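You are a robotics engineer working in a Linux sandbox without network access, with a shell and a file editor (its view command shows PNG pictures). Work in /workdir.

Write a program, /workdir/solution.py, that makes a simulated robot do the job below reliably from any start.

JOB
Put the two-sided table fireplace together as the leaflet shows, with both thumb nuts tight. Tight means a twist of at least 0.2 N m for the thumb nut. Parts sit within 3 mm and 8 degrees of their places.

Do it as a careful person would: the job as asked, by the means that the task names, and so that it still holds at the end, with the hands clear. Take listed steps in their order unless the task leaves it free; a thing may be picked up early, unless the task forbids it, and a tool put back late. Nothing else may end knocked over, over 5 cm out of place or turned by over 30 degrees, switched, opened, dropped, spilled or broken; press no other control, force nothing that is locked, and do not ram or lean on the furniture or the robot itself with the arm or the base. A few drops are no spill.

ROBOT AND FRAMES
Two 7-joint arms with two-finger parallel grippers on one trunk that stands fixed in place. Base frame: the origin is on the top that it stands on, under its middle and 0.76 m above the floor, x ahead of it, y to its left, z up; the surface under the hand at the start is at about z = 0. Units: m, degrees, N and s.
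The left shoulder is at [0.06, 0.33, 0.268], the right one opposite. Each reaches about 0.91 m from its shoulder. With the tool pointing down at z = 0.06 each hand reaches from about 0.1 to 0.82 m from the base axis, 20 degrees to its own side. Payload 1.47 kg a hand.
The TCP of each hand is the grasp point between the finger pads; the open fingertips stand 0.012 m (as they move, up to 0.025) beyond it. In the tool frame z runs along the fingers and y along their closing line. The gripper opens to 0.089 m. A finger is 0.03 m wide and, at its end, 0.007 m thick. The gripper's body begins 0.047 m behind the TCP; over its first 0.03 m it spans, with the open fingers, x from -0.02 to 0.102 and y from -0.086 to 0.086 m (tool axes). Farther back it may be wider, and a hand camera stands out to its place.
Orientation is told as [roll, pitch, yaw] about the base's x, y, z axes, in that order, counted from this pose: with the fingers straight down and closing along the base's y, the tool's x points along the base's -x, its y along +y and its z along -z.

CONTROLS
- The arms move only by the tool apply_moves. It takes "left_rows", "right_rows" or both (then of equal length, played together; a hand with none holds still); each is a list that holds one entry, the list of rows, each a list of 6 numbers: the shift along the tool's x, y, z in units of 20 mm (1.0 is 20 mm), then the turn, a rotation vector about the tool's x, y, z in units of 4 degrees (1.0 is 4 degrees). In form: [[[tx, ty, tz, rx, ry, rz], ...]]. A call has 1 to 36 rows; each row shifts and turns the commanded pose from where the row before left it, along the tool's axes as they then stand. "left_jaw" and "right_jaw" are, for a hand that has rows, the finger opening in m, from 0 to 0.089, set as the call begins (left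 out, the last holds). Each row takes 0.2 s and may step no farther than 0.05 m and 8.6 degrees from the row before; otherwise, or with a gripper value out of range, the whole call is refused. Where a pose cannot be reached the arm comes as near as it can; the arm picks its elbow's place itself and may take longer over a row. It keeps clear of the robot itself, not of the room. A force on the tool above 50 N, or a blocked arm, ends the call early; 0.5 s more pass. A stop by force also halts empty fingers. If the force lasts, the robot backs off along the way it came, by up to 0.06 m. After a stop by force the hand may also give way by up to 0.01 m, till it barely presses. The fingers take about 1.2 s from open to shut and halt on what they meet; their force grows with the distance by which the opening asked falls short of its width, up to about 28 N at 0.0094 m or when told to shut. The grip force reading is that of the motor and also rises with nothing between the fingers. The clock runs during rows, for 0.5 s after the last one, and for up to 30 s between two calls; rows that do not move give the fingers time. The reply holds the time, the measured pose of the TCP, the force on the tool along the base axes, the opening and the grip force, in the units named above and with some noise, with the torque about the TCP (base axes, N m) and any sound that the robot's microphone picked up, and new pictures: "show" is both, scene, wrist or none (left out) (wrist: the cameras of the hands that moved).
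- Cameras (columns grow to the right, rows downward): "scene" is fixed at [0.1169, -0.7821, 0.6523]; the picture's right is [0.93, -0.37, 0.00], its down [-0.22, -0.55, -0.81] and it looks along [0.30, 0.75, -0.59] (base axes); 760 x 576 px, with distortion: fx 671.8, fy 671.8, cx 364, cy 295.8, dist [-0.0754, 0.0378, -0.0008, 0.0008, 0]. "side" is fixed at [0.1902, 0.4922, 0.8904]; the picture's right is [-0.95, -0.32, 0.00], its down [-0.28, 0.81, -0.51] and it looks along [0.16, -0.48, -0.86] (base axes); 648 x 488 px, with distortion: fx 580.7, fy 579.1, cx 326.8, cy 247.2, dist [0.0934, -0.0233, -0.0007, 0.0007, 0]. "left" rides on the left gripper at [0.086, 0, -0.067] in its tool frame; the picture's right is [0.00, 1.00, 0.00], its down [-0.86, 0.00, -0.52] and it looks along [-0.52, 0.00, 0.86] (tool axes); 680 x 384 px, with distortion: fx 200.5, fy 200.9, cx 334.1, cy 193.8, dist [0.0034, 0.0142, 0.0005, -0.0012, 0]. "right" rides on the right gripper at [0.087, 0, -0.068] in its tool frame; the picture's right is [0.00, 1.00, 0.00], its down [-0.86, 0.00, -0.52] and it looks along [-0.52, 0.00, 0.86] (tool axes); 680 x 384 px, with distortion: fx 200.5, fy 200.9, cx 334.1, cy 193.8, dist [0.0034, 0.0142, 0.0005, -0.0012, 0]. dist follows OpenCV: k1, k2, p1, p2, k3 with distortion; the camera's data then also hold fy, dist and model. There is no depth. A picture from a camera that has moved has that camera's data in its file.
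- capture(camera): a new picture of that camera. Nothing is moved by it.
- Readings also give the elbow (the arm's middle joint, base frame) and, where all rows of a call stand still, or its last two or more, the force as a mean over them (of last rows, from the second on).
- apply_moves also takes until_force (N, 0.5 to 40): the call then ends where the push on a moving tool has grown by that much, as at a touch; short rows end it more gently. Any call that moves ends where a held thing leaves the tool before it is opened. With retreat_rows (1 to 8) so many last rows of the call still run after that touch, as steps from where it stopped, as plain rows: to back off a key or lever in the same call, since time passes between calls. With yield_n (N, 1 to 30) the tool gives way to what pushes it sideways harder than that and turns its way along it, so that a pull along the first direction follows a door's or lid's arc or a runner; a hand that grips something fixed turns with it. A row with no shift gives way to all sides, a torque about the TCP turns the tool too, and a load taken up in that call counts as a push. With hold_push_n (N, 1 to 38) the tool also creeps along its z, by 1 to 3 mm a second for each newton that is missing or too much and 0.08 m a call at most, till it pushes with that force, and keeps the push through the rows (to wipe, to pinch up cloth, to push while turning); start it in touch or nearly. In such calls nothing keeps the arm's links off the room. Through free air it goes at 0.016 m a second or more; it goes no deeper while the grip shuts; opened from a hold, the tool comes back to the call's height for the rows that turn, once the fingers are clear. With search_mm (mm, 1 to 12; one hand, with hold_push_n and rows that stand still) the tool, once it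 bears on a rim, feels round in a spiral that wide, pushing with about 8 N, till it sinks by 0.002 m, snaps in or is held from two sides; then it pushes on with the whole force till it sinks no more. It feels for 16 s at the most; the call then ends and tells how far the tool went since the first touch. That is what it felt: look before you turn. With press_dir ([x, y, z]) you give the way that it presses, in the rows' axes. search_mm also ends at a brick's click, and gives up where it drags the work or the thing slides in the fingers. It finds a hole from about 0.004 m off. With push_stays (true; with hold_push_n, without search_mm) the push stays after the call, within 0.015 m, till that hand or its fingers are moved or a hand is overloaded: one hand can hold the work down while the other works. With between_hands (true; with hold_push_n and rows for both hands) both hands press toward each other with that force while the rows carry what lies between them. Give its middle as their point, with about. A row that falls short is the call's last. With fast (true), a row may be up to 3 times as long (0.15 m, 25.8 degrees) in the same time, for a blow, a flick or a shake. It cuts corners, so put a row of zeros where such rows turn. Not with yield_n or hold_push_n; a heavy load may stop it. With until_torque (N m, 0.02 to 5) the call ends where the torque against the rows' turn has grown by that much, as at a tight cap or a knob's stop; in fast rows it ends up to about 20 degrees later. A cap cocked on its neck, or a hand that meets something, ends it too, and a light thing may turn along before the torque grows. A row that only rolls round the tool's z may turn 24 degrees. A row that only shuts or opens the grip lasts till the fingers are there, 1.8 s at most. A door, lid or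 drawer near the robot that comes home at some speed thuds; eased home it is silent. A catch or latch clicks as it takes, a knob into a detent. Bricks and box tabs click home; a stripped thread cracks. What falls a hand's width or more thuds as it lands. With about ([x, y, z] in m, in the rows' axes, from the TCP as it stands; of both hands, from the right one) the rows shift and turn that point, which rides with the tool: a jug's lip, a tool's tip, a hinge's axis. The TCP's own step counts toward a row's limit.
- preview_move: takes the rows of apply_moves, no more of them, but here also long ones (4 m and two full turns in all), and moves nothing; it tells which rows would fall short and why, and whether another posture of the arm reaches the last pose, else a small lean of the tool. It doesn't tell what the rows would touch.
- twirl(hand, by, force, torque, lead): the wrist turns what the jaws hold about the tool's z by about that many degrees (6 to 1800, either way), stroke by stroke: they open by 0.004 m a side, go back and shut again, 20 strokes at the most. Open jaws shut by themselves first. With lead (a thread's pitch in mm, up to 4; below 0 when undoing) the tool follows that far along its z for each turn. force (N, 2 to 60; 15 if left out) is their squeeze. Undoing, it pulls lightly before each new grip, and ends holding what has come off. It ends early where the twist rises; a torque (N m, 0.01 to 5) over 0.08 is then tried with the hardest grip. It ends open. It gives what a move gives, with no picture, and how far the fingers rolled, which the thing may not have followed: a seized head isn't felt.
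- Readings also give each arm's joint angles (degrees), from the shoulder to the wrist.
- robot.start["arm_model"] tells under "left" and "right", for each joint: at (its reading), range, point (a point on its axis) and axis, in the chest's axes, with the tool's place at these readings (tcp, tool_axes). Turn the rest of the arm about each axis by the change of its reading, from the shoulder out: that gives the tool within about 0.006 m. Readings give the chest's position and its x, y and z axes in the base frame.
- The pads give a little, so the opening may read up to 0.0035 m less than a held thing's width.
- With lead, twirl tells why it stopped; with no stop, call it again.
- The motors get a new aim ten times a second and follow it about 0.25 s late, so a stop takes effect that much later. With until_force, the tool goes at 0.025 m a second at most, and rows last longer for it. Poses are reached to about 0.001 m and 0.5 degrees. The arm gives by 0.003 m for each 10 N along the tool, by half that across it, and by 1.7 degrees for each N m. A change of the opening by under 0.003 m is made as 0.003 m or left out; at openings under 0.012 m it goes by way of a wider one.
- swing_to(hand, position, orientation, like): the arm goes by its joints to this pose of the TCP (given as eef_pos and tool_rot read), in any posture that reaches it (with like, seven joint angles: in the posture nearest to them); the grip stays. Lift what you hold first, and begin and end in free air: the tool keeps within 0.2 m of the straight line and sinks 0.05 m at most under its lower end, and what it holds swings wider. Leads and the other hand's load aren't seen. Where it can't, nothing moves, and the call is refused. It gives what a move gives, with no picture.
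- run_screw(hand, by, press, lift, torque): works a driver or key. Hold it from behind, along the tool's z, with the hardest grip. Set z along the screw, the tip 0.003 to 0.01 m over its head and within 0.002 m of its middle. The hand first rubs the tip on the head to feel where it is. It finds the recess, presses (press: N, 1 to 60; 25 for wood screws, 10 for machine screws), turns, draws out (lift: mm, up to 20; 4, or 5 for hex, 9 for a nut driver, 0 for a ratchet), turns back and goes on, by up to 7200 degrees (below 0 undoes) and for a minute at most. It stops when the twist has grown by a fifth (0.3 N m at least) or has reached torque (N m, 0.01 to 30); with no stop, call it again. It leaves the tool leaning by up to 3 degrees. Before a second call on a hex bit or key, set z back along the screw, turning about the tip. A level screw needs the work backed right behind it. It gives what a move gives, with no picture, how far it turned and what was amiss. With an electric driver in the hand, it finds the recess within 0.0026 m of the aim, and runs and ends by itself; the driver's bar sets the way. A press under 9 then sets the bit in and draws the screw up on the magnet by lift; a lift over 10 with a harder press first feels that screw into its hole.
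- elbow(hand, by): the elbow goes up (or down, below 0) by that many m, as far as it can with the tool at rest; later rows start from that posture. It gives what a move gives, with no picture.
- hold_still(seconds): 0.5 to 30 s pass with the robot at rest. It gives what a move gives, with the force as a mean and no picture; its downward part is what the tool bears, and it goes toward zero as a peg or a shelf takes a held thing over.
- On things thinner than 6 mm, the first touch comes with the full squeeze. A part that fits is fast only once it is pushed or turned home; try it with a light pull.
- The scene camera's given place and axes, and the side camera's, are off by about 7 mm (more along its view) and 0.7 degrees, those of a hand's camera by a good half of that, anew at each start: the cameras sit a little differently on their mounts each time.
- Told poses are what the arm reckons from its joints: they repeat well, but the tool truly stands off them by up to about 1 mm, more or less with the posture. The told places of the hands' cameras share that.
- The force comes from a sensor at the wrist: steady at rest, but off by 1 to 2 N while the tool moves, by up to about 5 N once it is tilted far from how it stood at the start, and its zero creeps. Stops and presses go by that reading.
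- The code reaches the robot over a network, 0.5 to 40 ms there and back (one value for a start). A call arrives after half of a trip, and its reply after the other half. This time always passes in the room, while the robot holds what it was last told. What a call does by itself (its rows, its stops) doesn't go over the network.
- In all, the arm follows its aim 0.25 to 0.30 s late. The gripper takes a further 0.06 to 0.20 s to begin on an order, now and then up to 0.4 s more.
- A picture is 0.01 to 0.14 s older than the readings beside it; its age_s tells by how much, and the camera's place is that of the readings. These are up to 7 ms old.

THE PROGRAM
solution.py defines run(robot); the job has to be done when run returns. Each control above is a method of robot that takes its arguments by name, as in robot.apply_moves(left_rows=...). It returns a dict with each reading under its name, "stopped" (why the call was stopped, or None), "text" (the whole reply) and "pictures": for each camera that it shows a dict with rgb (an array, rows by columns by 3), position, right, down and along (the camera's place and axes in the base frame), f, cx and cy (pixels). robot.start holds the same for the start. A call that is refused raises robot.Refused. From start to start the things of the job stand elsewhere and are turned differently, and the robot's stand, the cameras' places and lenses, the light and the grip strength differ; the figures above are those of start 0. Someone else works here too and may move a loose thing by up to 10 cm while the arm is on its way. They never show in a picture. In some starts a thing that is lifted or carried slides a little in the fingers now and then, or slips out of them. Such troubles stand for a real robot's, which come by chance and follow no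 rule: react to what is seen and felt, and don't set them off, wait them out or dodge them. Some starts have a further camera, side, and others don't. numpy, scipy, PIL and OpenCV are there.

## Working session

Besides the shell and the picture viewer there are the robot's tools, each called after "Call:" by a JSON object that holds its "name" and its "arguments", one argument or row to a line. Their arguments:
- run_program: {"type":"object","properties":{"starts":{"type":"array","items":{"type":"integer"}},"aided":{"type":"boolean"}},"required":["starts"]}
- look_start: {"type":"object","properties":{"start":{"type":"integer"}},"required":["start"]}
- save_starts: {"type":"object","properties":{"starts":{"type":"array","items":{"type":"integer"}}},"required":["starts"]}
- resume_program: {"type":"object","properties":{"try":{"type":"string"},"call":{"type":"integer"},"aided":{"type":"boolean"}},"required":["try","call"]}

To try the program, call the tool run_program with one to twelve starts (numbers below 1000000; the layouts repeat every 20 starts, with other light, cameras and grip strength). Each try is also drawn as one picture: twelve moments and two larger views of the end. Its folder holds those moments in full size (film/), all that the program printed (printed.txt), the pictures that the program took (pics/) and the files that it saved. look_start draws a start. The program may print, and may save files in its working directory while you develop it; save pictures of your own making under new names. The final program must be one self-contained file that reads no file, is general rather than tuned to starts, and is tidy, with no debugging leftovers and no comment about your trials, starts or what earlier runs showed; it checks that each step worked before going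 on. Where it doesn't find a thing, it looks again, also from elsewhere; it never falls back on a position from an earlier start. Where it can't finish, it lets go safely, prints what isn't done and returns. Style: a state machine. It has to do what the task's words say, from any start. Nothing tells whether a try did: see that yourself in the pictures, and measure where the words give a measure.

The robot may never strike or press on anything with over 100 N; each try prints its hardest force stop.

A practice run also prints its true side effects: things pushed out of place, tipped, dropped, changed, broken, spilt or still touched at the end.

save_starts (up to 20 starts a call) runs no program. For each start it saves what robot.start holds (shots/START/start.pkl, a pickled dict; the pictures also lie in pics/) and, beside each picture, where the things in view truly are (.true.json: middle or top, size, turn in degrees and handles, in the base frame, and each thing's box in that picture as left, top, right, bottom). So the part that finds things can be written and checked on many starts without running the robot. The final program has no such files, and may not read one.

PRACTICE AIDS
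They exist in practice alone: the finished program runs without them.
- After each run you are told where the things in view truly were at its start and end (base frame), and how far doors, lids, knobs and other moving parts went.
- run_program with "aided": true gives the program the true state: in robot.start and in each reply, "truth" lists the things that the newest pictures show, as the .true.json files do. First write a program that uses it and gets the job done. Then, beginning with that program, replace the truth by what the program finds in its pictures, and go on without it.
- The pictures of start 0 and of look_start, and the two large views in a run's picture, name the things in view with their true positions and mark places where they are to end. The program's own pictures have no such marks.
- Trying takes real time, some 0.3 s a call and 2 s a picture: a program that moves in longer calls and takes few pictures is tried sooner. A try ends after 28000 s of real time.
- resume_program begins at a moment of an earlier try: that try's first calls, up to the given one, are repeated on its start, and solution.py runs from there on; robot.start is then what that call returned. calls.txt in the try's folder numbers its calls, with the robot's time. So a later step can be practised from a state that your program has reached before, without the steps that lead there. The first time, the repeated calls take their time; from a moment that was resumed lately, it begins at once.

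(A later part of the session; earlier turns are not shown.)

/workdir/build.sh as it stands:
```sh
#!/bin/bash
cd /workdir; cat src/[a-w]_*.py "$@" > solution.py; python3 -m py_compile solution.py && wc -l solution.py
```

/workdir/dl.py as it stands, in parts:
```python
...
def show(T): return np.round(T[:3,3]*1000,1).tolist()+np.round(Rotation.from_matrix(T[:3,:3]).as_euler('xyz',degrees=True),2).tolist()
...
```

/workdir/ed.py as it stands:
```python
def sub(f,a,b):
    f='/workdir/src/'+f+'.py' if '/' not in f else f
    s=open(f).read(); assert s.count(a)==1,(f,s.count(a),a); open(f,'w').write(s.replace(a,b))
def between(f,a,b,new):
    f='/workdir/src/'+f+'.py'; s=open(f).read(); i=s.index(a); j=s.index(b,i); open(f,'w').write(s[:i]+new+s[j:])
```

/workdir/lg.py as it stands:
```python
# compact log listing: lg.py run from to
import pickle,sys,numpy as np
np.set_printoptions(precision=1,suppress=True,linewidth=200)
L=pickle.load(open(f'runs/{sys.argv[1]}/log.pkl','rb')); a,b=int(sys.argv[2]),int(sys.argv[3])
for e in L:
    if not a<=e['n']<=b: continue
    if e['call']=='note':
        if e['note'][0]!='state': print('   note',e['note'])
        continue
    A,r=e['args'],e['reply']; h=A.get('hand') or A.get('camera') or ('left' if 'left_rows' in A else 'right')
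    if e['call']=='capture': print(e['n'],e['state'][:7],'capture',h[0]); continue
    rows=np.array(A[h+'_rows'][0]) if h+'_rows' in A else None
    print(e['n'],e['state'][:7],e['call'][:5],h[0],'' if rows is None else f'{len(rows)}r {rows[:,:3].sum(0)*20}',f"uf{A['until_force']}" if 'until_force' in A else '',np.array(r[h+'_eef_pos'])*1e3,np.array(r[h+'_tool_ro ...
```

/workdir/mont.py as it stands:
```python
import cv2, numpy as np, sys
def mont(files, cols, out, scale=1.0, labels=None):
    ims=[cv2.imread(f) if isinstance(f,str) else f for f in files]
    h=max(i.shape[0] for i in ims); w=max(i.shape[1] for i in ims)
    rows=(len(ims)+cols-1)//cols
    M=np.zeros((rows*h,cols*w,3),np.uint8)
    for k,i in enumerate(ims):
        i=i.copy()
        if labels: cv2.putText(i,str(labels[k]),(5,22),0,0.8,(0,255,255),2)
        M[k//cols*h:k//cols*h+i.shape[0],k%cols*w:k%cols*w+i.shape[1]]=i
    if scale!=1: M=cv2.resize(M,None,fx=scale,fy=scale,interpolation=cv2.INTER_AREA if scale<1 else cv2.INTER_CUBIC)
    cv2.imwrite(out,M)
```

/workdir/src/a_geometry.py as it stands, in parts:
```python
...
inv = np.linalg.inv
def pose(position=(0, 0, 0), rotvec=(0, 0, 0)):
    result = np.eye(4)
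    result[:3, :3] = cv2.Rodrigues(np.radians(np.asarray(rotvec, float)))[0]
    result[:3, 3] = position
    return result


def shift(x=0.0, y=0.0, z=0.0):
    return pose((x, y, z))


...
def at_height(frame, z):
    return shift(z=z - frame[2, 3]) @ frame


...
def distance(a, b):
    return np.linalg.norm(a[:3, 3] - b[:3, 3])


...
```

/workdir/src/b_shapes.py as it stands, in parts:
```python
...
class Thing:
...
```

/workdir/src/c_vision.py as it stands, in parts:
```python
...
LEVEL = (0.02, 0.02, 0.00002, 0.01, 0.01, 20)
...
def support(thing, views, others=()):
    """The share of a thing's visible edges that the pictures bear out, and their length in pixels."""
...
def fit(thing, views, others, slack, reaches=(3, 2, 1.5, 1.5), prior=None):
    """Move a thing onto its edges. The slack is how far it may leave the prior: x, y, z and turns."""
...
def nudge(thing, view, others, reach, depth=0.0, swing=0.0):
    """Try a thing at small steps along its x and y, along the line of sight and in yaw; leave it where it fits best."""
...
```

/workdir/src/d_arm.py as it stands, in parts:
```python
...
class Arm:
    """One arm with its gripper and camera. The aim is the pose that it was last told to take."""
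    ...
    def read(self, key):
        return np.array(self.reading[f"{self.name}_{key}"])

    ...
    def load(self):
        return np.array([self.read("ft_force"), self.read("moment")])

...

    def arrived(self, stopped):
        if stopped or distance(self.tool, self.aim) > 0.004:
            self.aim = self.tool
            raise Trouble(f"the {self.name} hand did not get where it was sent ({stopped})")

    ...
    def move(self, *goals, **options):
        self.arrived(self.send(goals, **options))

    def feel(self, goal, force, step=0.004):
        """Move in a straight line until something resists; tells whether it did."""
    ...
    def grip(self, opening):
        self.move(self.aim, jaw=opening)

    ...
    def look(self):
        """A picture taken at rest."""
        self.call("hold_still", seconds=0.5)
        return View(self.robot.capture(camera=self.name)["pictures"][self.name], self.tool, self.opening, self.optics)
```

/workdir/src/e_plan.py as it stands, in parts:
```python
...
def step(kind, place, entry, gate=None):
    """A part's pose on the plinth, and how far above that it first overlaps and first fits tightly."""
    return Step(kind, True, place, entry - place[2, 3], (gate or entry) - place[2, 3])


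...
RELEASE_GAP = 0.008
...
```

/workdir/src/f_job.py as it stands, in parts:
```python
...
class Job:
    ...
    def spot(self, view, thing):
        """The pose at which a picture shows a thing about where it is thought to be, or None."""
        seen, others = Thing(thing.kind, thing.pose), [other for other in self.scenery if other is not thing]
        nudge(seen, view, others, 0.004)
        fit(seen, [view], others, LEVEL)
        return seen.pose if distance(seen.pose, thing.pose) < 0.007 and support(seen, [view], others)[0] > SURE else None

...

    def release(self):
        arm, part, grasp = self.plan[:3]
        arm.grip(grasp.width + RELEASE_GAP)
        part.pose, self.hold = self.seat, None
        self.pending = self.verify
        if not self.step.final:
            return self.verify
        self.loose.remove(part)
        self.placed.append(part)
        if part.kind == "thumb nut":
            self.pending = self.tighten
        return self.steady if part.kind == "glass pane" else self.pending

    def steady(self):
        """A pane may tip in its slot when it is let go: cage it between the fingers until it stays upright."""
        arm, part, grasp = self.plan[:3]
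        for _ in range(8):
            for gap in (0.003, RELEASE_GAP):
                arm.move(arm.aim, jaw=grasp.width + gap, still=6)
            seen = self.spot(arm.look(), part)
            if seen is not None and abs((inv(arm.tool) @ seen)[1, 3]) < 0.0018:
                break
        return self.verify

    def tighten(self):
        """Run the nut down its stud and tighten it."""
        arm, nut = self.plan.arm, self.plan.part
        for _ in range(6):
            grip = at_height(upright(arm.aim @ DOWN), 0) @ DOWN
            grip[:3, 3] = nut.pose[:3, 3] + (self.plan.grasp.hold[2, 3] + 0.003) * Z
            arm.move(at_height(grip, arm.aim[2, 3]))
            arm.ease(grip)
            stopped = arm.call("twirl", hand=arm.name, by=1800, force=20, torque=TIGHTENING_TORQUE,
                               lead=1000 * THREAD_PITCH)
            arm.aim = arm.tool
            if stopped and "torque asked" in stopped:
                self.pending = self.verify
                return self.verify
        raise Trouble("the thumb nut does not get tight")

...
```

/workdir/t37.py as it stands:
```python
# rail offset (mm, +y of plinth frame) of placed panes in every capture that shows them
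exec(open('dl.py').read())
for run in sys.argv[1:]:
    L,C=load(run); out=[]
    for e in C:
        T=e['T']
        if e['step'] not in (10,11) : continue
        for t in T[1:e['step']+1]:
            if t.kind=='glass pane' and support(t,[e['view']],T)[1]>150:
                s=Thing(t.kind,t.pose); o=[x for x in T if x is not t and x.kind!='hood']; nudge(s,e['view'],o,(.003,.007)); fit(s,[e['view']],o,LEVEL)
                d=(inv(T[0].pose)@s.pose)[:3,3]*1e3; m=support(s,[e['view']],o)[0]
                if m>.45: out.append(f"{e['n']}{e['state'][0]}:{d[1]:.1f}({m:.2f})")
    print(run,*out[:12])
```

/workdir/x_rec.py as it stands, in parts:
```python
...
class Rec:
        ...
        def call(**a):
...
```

```bash
cd /workdir && cat > t40.py <<'E'
# per run: plinth estimate per step, largest forces seen, dabs per step
import pickle,sys,numpy as np
from collections import Counter
np.set_printoptions(precision=1,suppress=True,linewidth=200)
for run in sys.argv[1:]:
    L=pickle.load(open(f'runs/{run}/log.pkl','rb')); F=[]; D=Counter(); P={}
    for e in L:
        if e['call']=='note': continue
        if e['call']=='capture':
            if e['state']=='verify': P[e['step']]=e['things'][0][1][:2,3]*1e3
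            continue
        r=e['reply']; F.append((round(max(np.linalg.norm(r['left_ft_force']),np.linalg.norm(r['right_ft_force'])),1),e['n'],e['state'],e['step']))
        if e['state'] in('enter','start_thread') and e['args'].get('until_force') in (1.5,2,6): D[e['step']]+=1
    print(run,'dabs',[D[k] for k in range(14)],'steady',sum(e['call']=='capture' and e['state']=='steady' for e in L),'maxF',sorted(F)[-2:])
    if len(sys.argv)==2: print({k:v.round(1).tolist() for k,v in P.items()})
E
python3 t40.py $(ls runs | grep -E "^01[79]"); python3 t40.py 019_start19
```

```text
017_start13 dabs [2, 1, 1, 2, 2, 1, 1, 1, 1, 2, 2, 0, 0, 0] steady 0 maxF [(np.float64(4.0), 542, 'align', 11), (np.float64(4.1), 539, 'carry', 11)]
017_start14 dabs [1, 1, 1, 2, 2, 1, 1, 2, 1, 1, 1, 2, 1, 2] steady 0 maxF [(np.float64(4.4), 458, 'carry', 11), (np.float64(4.5), 462, 'align', 11)]
017_start15 dabs [1, 1, 1, 2, 1, 1, 1, 1, 2, 2, 2, 1, 2, 1] steady 0 maxF [(np.float64(3.5), 466, 'enter', 11), (np.float64(3.6), 458, 'carry', 11)]
017_start2 dabs [1, 1, 1, 1, 4, 1, 1, 1, 1, 4, 5, 1, 1, 3] steady 0 maxF [(np.float64(3.9), 499, 'align', 11), (np.float64(16.9), 598, 'start_thread', 13)]
017_start9 dabs [1, 1, 1, 4, 7, 1, 2, 1, 1, 2, 2, 1, 1, 2] steady 0 maxF [(np.float64(4.3), 254, 'lower', 4), (np.float64(8.5), 658, 'start_thread', 13)]
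019_start13 dabs [1, 2, 1, 1, 1, 1, 3, 7, 2, 3, 1, 1, 1, 2] steady 6 maxF [(np.float64(3.5), 503, 'enter', 11), (np.float64(3.7), 159, 'lower', 3)]
019_start16 dabs [1, 1, 1, 1, 2, 6, 1, 1, 1, 1, 5, 1, 1, 3] steady 2 maxF [(np.float64(3.5), 219, 'lower', 4), (np.float64(9.2), 565, 'start_thread', 13)]
019_start18 dabs [1, 1, 1, 1, 5, 1, 3, 1, 1, 2, 1, 1, 1, 2] steady 8 maxF [(np.float64(3.9), 158, 'lower', 3), (np.float64(7.4), 538, 'start_thread', 13)]
019_start19 dabs [1, 1, 1, 1, 1, 1, 1, 1, 1, 1, 8, 1, 2, 3] steady 2 maxF [(np.float64(3.5), 567, 'start_thread', 13), (np.float64(12.5), 566, 'start_thread', 13)]
019_start24 dabs [1, 1, 1, 1, 1, 1, 1, 1, 5, 2, 5, 1, 1, 2] steady 3 maxF [(np.float64(4.7), 622, 'start_thread', 13), (np.float64(12.4), 621, 'start_thread', 13)]
019_start27 dabs [1, 1, 2, 1, 2, 1, 1, 1, 1, 2, 1, 1, 1, 1] steady 2 maxF [(np.float64(3.5), 184, 'lower', 3), (np.float64(3.6), 185, 'lower', 3)]
019_start19 dabs [1, 1, 1, 1, 1, 1, 1, 1, 1, 1, 8, 1, 2, 3] steady 2 maxF [(np.float64(3.5), 567, 'start_thread', 13), (np.float64(12.5), 566, 'start_thread', 13)]
{1: [370.0, -34.8], 2: [370.2, -34.4], 3: [369.5, -34.7], 4: [369.6, -34.0], 5: [369.7, -33.9], 6: [369.8, -33.8], 7: [370.7, -35.1], 8: [369.8, -34.1], 9: [370.0, -33.9], 10: [369.4, -34.4], 11: [369.1, -32.8], 12: [370.3, -34.8], 13: [370.1, -34.6], 14: [369.3, -34.5]}
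```

```bash
cd /workdir && python3 - <<'E'
exec(open('dl.py').read())
for run,a,b in (('019_start16',195,262),('019_start13',135,170),('019_start24',168,200)):
    L,C=load(run); print(run)
    for e in L:
        if e['call']=='note' and a<e['n']<b and e['note'][1] in('align','enter','release') and e['note'][3] is not None: print('  ',e['n'],e['note'][1],show(e['note'][3]))
    for e in L:
        if e['call']=='apply_moves' and a<e['n']<b and e['state'] in('lower','release') and (e['reply']['stopped'] or e['state']=='release'):
            h='left' if 'left_rows' in e['args'] else 'right'; r=e['reply']
            if 'off' not in e or e['off'][2]<.008: print('    ',e['n'],e['state'],np.round(np.array(r[h+'_eef_pos'])*1e3,1),r[h+'_tool_rot'][1],r[h+'_ft_force'],r[h+'_moment'])
E
```

```text
019_start16
   202 align [26.4, 0.0, 36.3, 180.0, -17.0, 180.0]
   208 enter [26.3, 0.2, 36.3, -179.98, -16.74, -179.85]
   232 align [26.3, 0.2, 36.3, -179.98, -16.74, -179.85]
   238 enter [26.6, 0.1, 42.1, 179.97, -17.5, -179.54]
   246 release [26.6, 0.1, 42.1, 179.97, -17.5, -179.54]
     215 lower [393.3 115.8  79.4] 16.6 [0.0, 0.2, -1.0] [-0.02, 0.06, -0.02]
     217 lower [393.2 115.4  79. ] 17.0 [-0.6, -0.1, 0.2] [-0.01, -0.04, -0.01]
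     220 lower [393.  115.7  78.2] 17.6 [-0.7, 0.7, 0.8] [-0.04, -0.04, 0.0]
     222 lower [393.  115.6  78. ] 17.7 [0.4, -0.1, 0.9] [-0.04, -0.07, -0.07]
     224 lower [393.2 115.6  77.6] 18.1 [0.5, 0.2, -0.4] [-0.05, -0.03, -0.06]
     226 lower [393.3 115.4  77.6] 18.0 [-0.7, 0.9, 1.1] [-0.04, -0.05, -0.02]
     228 lower [392.6 115.9  77.6] 18.2 [-0.7, 0.8, 2.3] [-0.04, 0.08, -0.03]
     230 lower [392.8 115.5  77.5] 18.2 [0.0, 0.7, 1.1] [0.01, 0.03, -0.04]
     246 lower [392.3 115.9  77.9] 17.8 [0.0, 0.4, -1.2] [-0.06, 0.07, -0.04]
     247 release [392.5 115.7  78. ] 17.8 [-0.1, 0.3, 0.7] [-0.06, 0.02, -0.03]
019_start13
   148 align [26.7, 0.0, 35.4, 180.0, -17.0, 180.0]
   154 enter [26.7, 0.1, 34.9, -179.97, -16.96, -179.95]
   168 release [26.7, 0.1, 34.9, -179.97, -16.96, -179.95]
     162 lower [ 342.5 -134.7   76.7] 17.3 [0.3, 0.2, -0.9] [-0.01, 0.06, 0.02]
     164 lower [ 342.2 -134.9   76.3] 17.8 [0.3, 0.0, -1.5] [0.01, 0.07, 0.01]
     166 lower [ 342.7 -135.1   76.6] 17.5 [0.8, 0.3, -0.1] [-0.03, -0.01, 0.04]
     168 lower [ 342.7 -135.2   75.9] 18.1 [0.8, -0.1, 0.8] [-0.01, -0.13, 0.06]
     169 release [ 342.8 -134.4   75.5] 17.5 [0.2, -0.3, 0.3] [0.04, 0.04, 0.03]
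019_start24
   174 align [25.7, 0.0, 35.0, 180.0, -17.0, 180.0]
   180 enter [25.0, -0.1, 35.3, 179.97, -16.21, 179.55]
   190 release [25.0, -0.1, 35.3, 179.97, -16.21, 179.55]
     186 lower [ 344.4 -135.1   76.3] 16.3 [0.3, 0.1, -1.1] [0.03, 0.03, 0.01]
     188 lower [ 344.2 -135.2   76.2] 16.5 [0.1, 0.1, -1.7] [0.05, 0.06, 0.02]
     190 lower [ 344.5 -135.1   76. ] 16.7 [0.1, -0.1, -1.7] [0.04, 0.03, 0.02]
     191 release [ 344.7 -135.1   76. ] 16.1 [-0.1, 0.1, 0.1] [0.01, -0.02, 0.0]
```

```bash
cd /workdir && cat > t41.py <<'E'
exec(open('dl.py').read())
for run in sys.argv[1:]:
    L,C=load(run); out=[]
    for e in C:
        if e['state']=='steady':
            T=e['T']; t=T[e['step']]; s=Thing(t.kind,t.pose); o=[x for x in T if x is not t]; v=e['view']
            nudge(s,v,o,.004); fit(s,[v],o,LEVEL); out.append(f"{e['step']}:{(inv(v.tool)@s.pose)[1,3]*1e3:.1f}/{(inv(T[0].pose)@s.pose)[1,3]*1e3:.1f}/{(inv(T[0].pose)@v.tool)[1,3]*1e3:.1f}({support(s,[v],o)[0]:.2f})")
    print(run,*out)
E
python3 t41.py $(ls runs | grep -E "^019"); python3 t37.py $(ls runs | grep -E "^019") | cut -c1-60,150-260
```

```text
019_start13 10:-3.6/36.4/40.2(0.78) 10:-3.6/36.3/40.2(0.74) 10:-3.7/36.2/40.2(0.79) 10:-3.9/36.1/40.2(0.78) 10:0.7/40.6/40.2(0.85) 11:-0.4/-39.6/-39.1(0.74)
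019_start16 10:0.4/40.0/40.0(0.82) 11:1.7/-39.1/-40.6(0.71)
019_start18 10:-4.7/35.5/39.2(0.63) 10:-4.7/35.5/39.2(0.63) 10:2.8/43.0/39.2(0.82) 10:3.1/43.3/39.2(0.82) 10:-4.5/35.7/39.2(0.66) 10:-4.7/35.5/39.2(0.62) 10:0.0/40.2/39.2(0.79) 11:-0.4/-39.8/-39.7(0.58)
019_start19 10:-0.3/40.9/41.0(0.77) 11:0.3/-38.9/-38.9(0.63)
019_start24 10:-0.3/40.1/40.9(0.86) 11:2.2/-35.5/-37.5(0.40) 11:-1.7/-39.3/-37.4(0.78)
019_start27 10:-0.5/40.5/40.7(0.88) 11:-0.2/-39.8/-40.1(0.78)
019_start13 423s:36.4(0.78) 427s:36.3(0.74) 431s:36.2(0.79) (0.95) 462a:40.4(0.94) 479s:40.3(0.90) 479s:-39.6(0.74)
019_start16 421s:40.0(0.82) 425v:39.9(0.78) 428a:39.2(0.96) 3(0.95) 472v:-39.4(0.82) 487a:41.0(0.73) 491a:39.8(0.62)
019_start18 379s:35.5(0.63) 383s:35.5(0.63) 387s:43.0(0.83) (0.80) 414a:40.3(0.77) 422a:40.7(0.96) 426a:40.8(0.94)
019_start19 380s:40.9(0.78) 384v:40.7(0.83) 387a:39.3(0.94) 7(0.91) 445v:-38.9(0.83) 460a:41.3(0.77) 464a:40.5(0.59)
019_start24 452s:40.1(0.87) 456v:40.6(0.84) 459a:39.9(0.90) 9(0.81) 504s:-39.3(0.78) 508v:40.9(0.94) 508v:-39.2(0.93)
019_start27 407s:40.5(0.88) 411v:40.5(0.87) 414a:39.6(0.86) 5(0.94) 447v:-39.9(0.95) 462a:40.5(0.91) 466a:40.0(0.51)
```

```bash
cd /workdir && python3 lg.py 019_start18 372 377 | cut -c1-150; cat > x_pane.py <<'E'
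def run(robot):
    L=pickle.load(open('/workdir/runs/019_start18/log.pkl','rb')); e=[x for x in L if x['call']=='capture' and x['n']==379][0]
    robot.start=dict(pickle.load(open('/workdir/shots/18/start.pkl','rb')),**robot.start)
    arm=Arm(robot,'right'); arm.optics.mount,arm.optics.grey=e['mount'],e['grey']
    T=[Thing(k,p) for k,p in e['things']]; pane=T[10]; P=T[0].pose; home=arm.tool; y0=(inv(P)@home)[1,3]
    def rail(tag):
        v=arm.look(); s=Thing(pane.kind,pane.pose); nudge(s,v,(),(.002,.007)); fit(s,[v],(),LEVEL)
        print(tag,round((inv(P)@s.pose)[1,3]*1e3,1),end=' | ')
    for d in (-.002,-.002,.002,.002,-.0015,-.0025,.0015,-.002,0,0):
        arm.move(shift(z=.003)@home); t=arm.load
        arm.move(pose(P[:3,1]*(.04+d-y0))@arm.aim,step=.001); f=(arm.load-t)[0]
        hit=arm.feel(shift(z=-.008)@arm.aim,3,.001)
        print(d,'tool',round((inv(P)@arm.tool)[1,3]*1e3,1),'dz',round((arm.tool-home)[2,3]*1e3,1),'F',f.round(1),end=' ')
        arm.move(arm.aim,jaw=.009,still=6); arm.move(arm.aim,jaw=.014,still=6); rail('open'); arm.move(arm.aim,jaw=.026,still=6); rail('wide'); print()
        arm.move(home); arm.grip(0)
E
./build.sh x_rec.py x_pane.py
```

```text
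372 lower apply r 11r [-0. -0. 11.] uf4.5 [460.2 -84.3 154.2] [ -0.1   0.1 -90. ] F [ 0.1 -0.5 -2.1] w 6.5 [1.5 0.3 2. ] the force on the tool changed
373 lower apply r 1r [-0. -0.  0.]  [460.  -84.2 154.4] [  0.3   0.  -90.1] F [-0.2 -0.4 -2.4] w 6.5 [ 1.3 -0.3  2.4] 
374 lower apply r 11r [ 0. -0. 11.] uf6.0 [460.5 -84.2 154.2] [  0.3   0.1 -90.1] F [ 0.  -0.5 -2.3] w 6.5 [ 1.6 -0.8  2. ] the force on the tool chan
375 release apply r 1r [0. 0. 0.]  [460.6 -84.2 154.4] [  0.4   0.1 -90.1] F [ 0.  -0.4 -0.3] w 14.1 [ 1.6 -1.1  2.3] 
376 steady apply r 7r [0. 0. 0.]  [459.6 -84.5 154.3] [  0.4   0.1 -90.1] F [ 0.  -0.3 -0.3] w 8.0  
377 steady apply r 7r [0. 0. 0.]  [459.6 -84.5 154.3] [  0.4   0.1 -90.1] F [ 0.  -0.2 -0.3] w 14.1  
1667 solution.py
```

Call:
{"name": "resume_program", "arguments": {
  "try": "019_start18",
  "call": 374
}}

```text
start 18: the program ran to its end; ended at 809 s after 120 calls; force stops 0; side effects: fire pane is still touched; picture: runs/020_start18/film.png
truly, at the start (base frame, m): burner middle [0.458, 0.183, 0.035], turned -88.0 degrees; brown log middle [0.516, 0.183, 0.014], turned -92.0 degrees; white log middle [0.295, -0.27, 0.014], turned 0.0 degrees; sandstone block middle [0.26, 0.231, 0.023], turned -2.0 degrees; sandstone block middle [0.4, 0.135, 0.023], turned -1.0 degrees; slate block middle [0.267, 0.148, 0.023], turned 23.0 degrees; slate block middle [0.33, 0.231, 0.023], turned 1.0 degrees; sandstone block middle [0.4, 0.231, 0.023], turned 2.0 degrees; sandstone block middle [0.33, 0.135, 0.023], turned 3.0 degrees; glass pane middle [0.465, -0.265, 0.066], turned 0.0 degrees; glass pane middle [0.465, -0.307, 0.066], turned 0.0 degrees; fireplace hood middle [0.39, -0.405, 0.029], turned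 0.0 degrees; thumb nut middle [0.262, -0.319, 0.013], turned 90.0 degrees; thumb nut middle [0.364, -0.324, 0.013], turned 131.0 degrees; kettle lid middle [0.534, 0.396, 0.215], turned to -0.0 degrees (shut 0.0, open 82.0); fireplace parts tray middle [0.39, 0.183, 0.006], turned -90.0 degrees
truly, at the end (base frame, m): burner middle [0.42, -0.085, 0.05], turned -90.0 degrees; brown log middle [0.419, -0.085, 0.059], turned -90.0 degrees; white log middle [0.42, -0.085, 0.077], turned -90.0 degrees; sandstone block middle [0.42, 0.015, 0.126], turned 90.0 degrees; sandstone block middle [0.421, 0.015, 0.054], turned 90.0 degrees; slate block middle [0.42, 0.015, 0.09], turned 90.0 degrees; slate block middle [0.42, -0.185, 0.09], turned 90.0 degrees; sandstone block middle [0.419, -0.184, 0.054], turned 90.0 degrees; sandstone block middle [0.42, -0.185, 0.126], turned 90.0 degrees; glass pane middle [0.465, -0.265, 0.066], turned 0.0 degrees; glass pane middle [0.46, -0.085, 0.081], turned 90.0 degrees; fireplace hood middle [0.39, -0.405, 0.029], turned 0.0 degrees; thumb nut middle [0.262, -0.319, 0.013], turned 90.0 degrees; thumb nut middle [0.364, -0.324, 0.013], turned 131.0 degrees; fireplace plinth middle [0.42, -0.085, 0.078], turned -90.0 degrees; leaflet middle [0.667, -0.064, 0.133], turned -91.0 degrees
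truly, parts that move: kettle lid turns from 0 (shut) to 82 (open) degrees: -0 at the start, -0 to -0 on the way, -0 at the end
-0.002 tool 38.1 dz 0.3 F [1.3 0.  0.5] open 36.2 | wide 36.3 | 
-0.002 tool 38.1 dz 0.1 F [1.1 0.  0.6] open 34.3 | wide 34.3 | 
0.002 tool 41.0 dz -0.3 F [-1.4  0.2 -0.2] open 40.3 | wide 40.4 | 
0.002 tool 42.4 dz -0.4 F [-1.8  0.2 -0.2] open 43.3 | wide 43.2 | 
-0.0015 tool 39.1 dz -0.6 F [ 0.9 -0.2  0. ] open 40.0 | wide 40.0 | 
-0.0025 tool 37.7 dz 0.2 F [ 1.8 -0.4  0.8] open 36.5 | wide 36.5 | 
0.0015 tool 40.6 dz 0.0 F [-0.8  0.   0.1] open 40.3 | wide 40.3 | 
-0.002 tool 38.8 dz -0.1 F [0.8 0.  0.4] open 36.9 | wide 36.9 | 
0 tool 40.0 dz -0.3 F [-0.1  0.1  0. ] open 40.2 | wide 40.4 | 
0 tool 39.3 dz -0.4 F [-0.1  0.   0. ] open 40.4 | wide 40.3 |
```

```bash
cd /workdir
python3 - <<'E'
from ed import *
between('f_job','    def release','    def tighten','''    def release(self):
        arm, part, grasp = self.plan[:3]
        part.pose, self.hold, self.pending = self.seat, None, self.verify
        if self.step.final:
            self.loose.remove(part)
            self.placed.append(part)
            if part.kind == "glass pane":
                return self.steady
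            if part.kind == "thumb nut":
                self.pending = self.tighten
        arm.grip(grasp.width + RELEASE_GAP)
        return self.pending

    def steady(self):
        """Let a pane go by degrees; as long as it tips in its slot, stand it up again."""
        arm, part, grasp = self.plan[:3]
        tool = at_height(part.pose @ grasp.hold, arm.aim[2, 3])
        for again in range(8):
            if again:
                arm.move(tool)
                arm.grip(0)
                arm.move(shift(z=0.003) @ tool)
                arm.feel(shift(z=-0.005) @ tool, 3, 0.001)
            for gap in (0.003, 0.02):
                arm.move(arm.aim, jaw=grasp.width + gap, still=6)
            seen = self.spot(arm.look(), part)
            if seen is not None and abs((inv(part.pose) @ seen)[1, 3]) < 0.002:
                break
        return self.verify

''')
sub('d_arm','''    def arrived(self, stopped):
        if stopped or''','''    def arrived(self, stopped):
        if not stopped and distance(self.tool, self.aim) > 0.004:
            self.call("hold_still", seconds=0.5)
        if stopped or''')
E
python3 lg.py 019_start13 416 421 | cut -c1-150; cat > x_pane.py <<'E'
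def run(robot):
    L=pickle.load(open('/workdir/runs/019_start13/log.pkl','rb')); e=[x for x in L if x['call']=='capture' and x['n']==423][0]
    robot.start=dict(pickle.load(open('/workdir/shots/13/start.pkl','rb')),**robot.start)
    arm=Arm(robot,'right'); arm.optics.mount,arm.optics.grey=e['mount'],e['grey']
    T=[Thing(k,p) for k,p in e['things']]; pane=T[10]; P=T[0].pose; tool=at_height(pane.pose@e['grasp'],arm.aim[2,3])
    for k in range(24):
        if k:
            arm.move(tool); arm.grip(0); arm.move(shift(z=.003)@tool); arm.feel(shift(z=-.005)@tool,3,.001)
        y=(inv(P)@arm.tool)[1,3]*1e3
        for gap in ((.003,.02),(.02,),(.002,.02))[k%3]: arm.move(arm.aim,jaw=.006+gap,still=6)
        v=arm.look(); s=Thing(pane.kind,pane.pose); nudge(s,v,(),(.002,.007)); fit(s,[v],(),LEVEL)
        print(f"{y:.1f}>{(inv(P)@s.pose)[1,3]*1e3:.1f}",end='\n' if k%3==2 else ' | ')
E
./build.sh x_rec.py x_pane.py
```

```text
416 level_o apply r 1r [ 0.2 -0.   0. ]  [409.5 -34.2 157.3] [ -0.1   0.  -90.1] F [-0.6 -0.1 -2. ] w 6.2 [-0.5 -0.2  6.3] 
417 lower apply r 1r [-0.   0.   2.4] uf3.0 [409.4 -34.1 155.2] [ -0.1   0.  -90. ] F [-0.3 -0.2 -2.1] w 6.2 [-0.6 -0.2  4.2] 
418 lower apply r 14r [-0.  0. 13.] uf3.0 [409.5 -33.6 151.3] [ -0.1   0.  -90.1] F [-0.1 -0.4 -1.9] w 6.2 [-1.1 -0.2  0.3] the force on the tool chan
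419 release apply r 1r [0. 0. 0.]  [409.6 -33.5 151.4] [ -0.1   0.  -90.1] F [-0.4 -0.4 -0.2] w 14.0 [-1.2 -0.1  0.4] 
420 steady apply r 7r [0. 0. 0.]  [409.6 -33.5 151.3] [ -0.1   0.  -90. ] F [-0.2 -0.5  0. ] w 8.2  
421 steady apply r 7r [0. 0. 0.]  [409.6 -33.5 151.3] [ -0.1   0.  -90. ] F [-0.4 -0.3 -0.3] w 14.0  
1672 solution.py
```

Call:
{"name": "resume_program", "arguments": {
  "try": "019_start13",
  "call": 418
}}

```text
start 13: the program ran to its end; ended at 984 s after 180 calls; force stops 0; side effects: none; picture: runs/021_start13/film.png
truly, at the start (base frame, m): burner middle [0.408, 0.233, 0.035], turned -88.0 degrees; brown log middle [0.466, 0.233, 0.014], turned -92.0 degrees; white log middle [0.245, -0.22, 0.014], turned 0.0 degrees; sandstone block middle [0.21, 0.281, 0.023], turned -2.0 degrees; sandstone block middle [0.35, 0.185, 0.023], turned -1.0 degrees; slate block middle [0.21, 0.185, 0.023], turned 0.0 degrees; slate block middle [0.277, 0.296, 0.023], turned 98.0 degrees; sandstone block middle [0.35, 0.281, 0.023], turned 2.0 degrees; sandstone block middle [0.28, 0.185, 0.023], turned 3.0 degrees; glass pane middle [0.415, -0.216, 0.066], turned 0.0 degrees; glass pane middle [0.415, -0.258, 0.066], turned 0.0 degrees; fireplace hood middle [0.34, -0.355, 0.029], turned 0.0 degrees; thumb nut middle [0.212, -0.269, 0.013], turned 90.0 degrees; thumb nut middle [0.282, -0.269, 0.013], turned 90.0 degrees; kettle lid middle [0.484, 0.446, 0.215], turned to -0.0 degrees (shut 0.0, open 82.0); leaflet middle [0.614, -0.057, 0.133], turned -91.0 degrees
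truly, at the end (base frame, m): burner middle [0.37, -0.035, 0.05], turned -90.0 degrees; brown log middle [0.37, -0.035, 0.059], turned -90.0 degrees; white log middle [0.37, -0.035, 0.077], turned -90.0 degrees; sandstone block middle [0.37, 0.065, 0.126], turned 90.0 degrees; sandstone block middle [0.37, 0.065, 0.054], turned 91.0 degrees; slate block middle [0.37, 0.065, 0.09], turned 90.0 degrees; slate block middle [0.37, -0.135, 0.09], turned -90.0 degrees; sandstone block middle [0.37, -0.135, 0.054], turned 90.0 degrees; sandstone block middle [0.37, -0.135, 0.126], turned 90.0 degrees; glass pane middle [0.415, -0.215, 0.066], turned 0.0 degrees; glass pane middle [0.41, -0.035, 0.081], turned -90.0 degrees; fireplace hood middle [0.34, -0.355, 0.029], turned 0.0 degrees; thumb nut middle [0.212, -0.269, 0.013], turned 90.0 degrees; thumb nut middle [0.282, -0.269, 0.013], turned 90.0 degrees; fireplace plinth middle [0.37, -0.035, 0.078], turned -90.0 degrees; leaflet middle [0.614, -0.057, 0.133], turned -91.0 degrees
truly, parts that move: kettle lid turns from 0 (shut) to 82 (open) degrees: -0 at the start, -0 to -0 on the way, -0 at the end
40.1>46.2 | 40.3>34.6 | 39.8>40.4
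40.0>46.2 | 40.2>46.3 | 40.2>46.2
39.8>40.4 | 40.3>34.4 | 39.7>40.4
40.1>43.8 | 39.7>46.1 | 40.1>34.6
40.4>40.6 | 40.0>40.7 | 39.5>34.4
40.1>40.8 | 40.0>34.5 | 40.1>40.5
40.1>40.2 | 39.6>40.3 | 39.7>46.0
40.2>34.3 | 40.2>34.4 | 40.1>40.2
```

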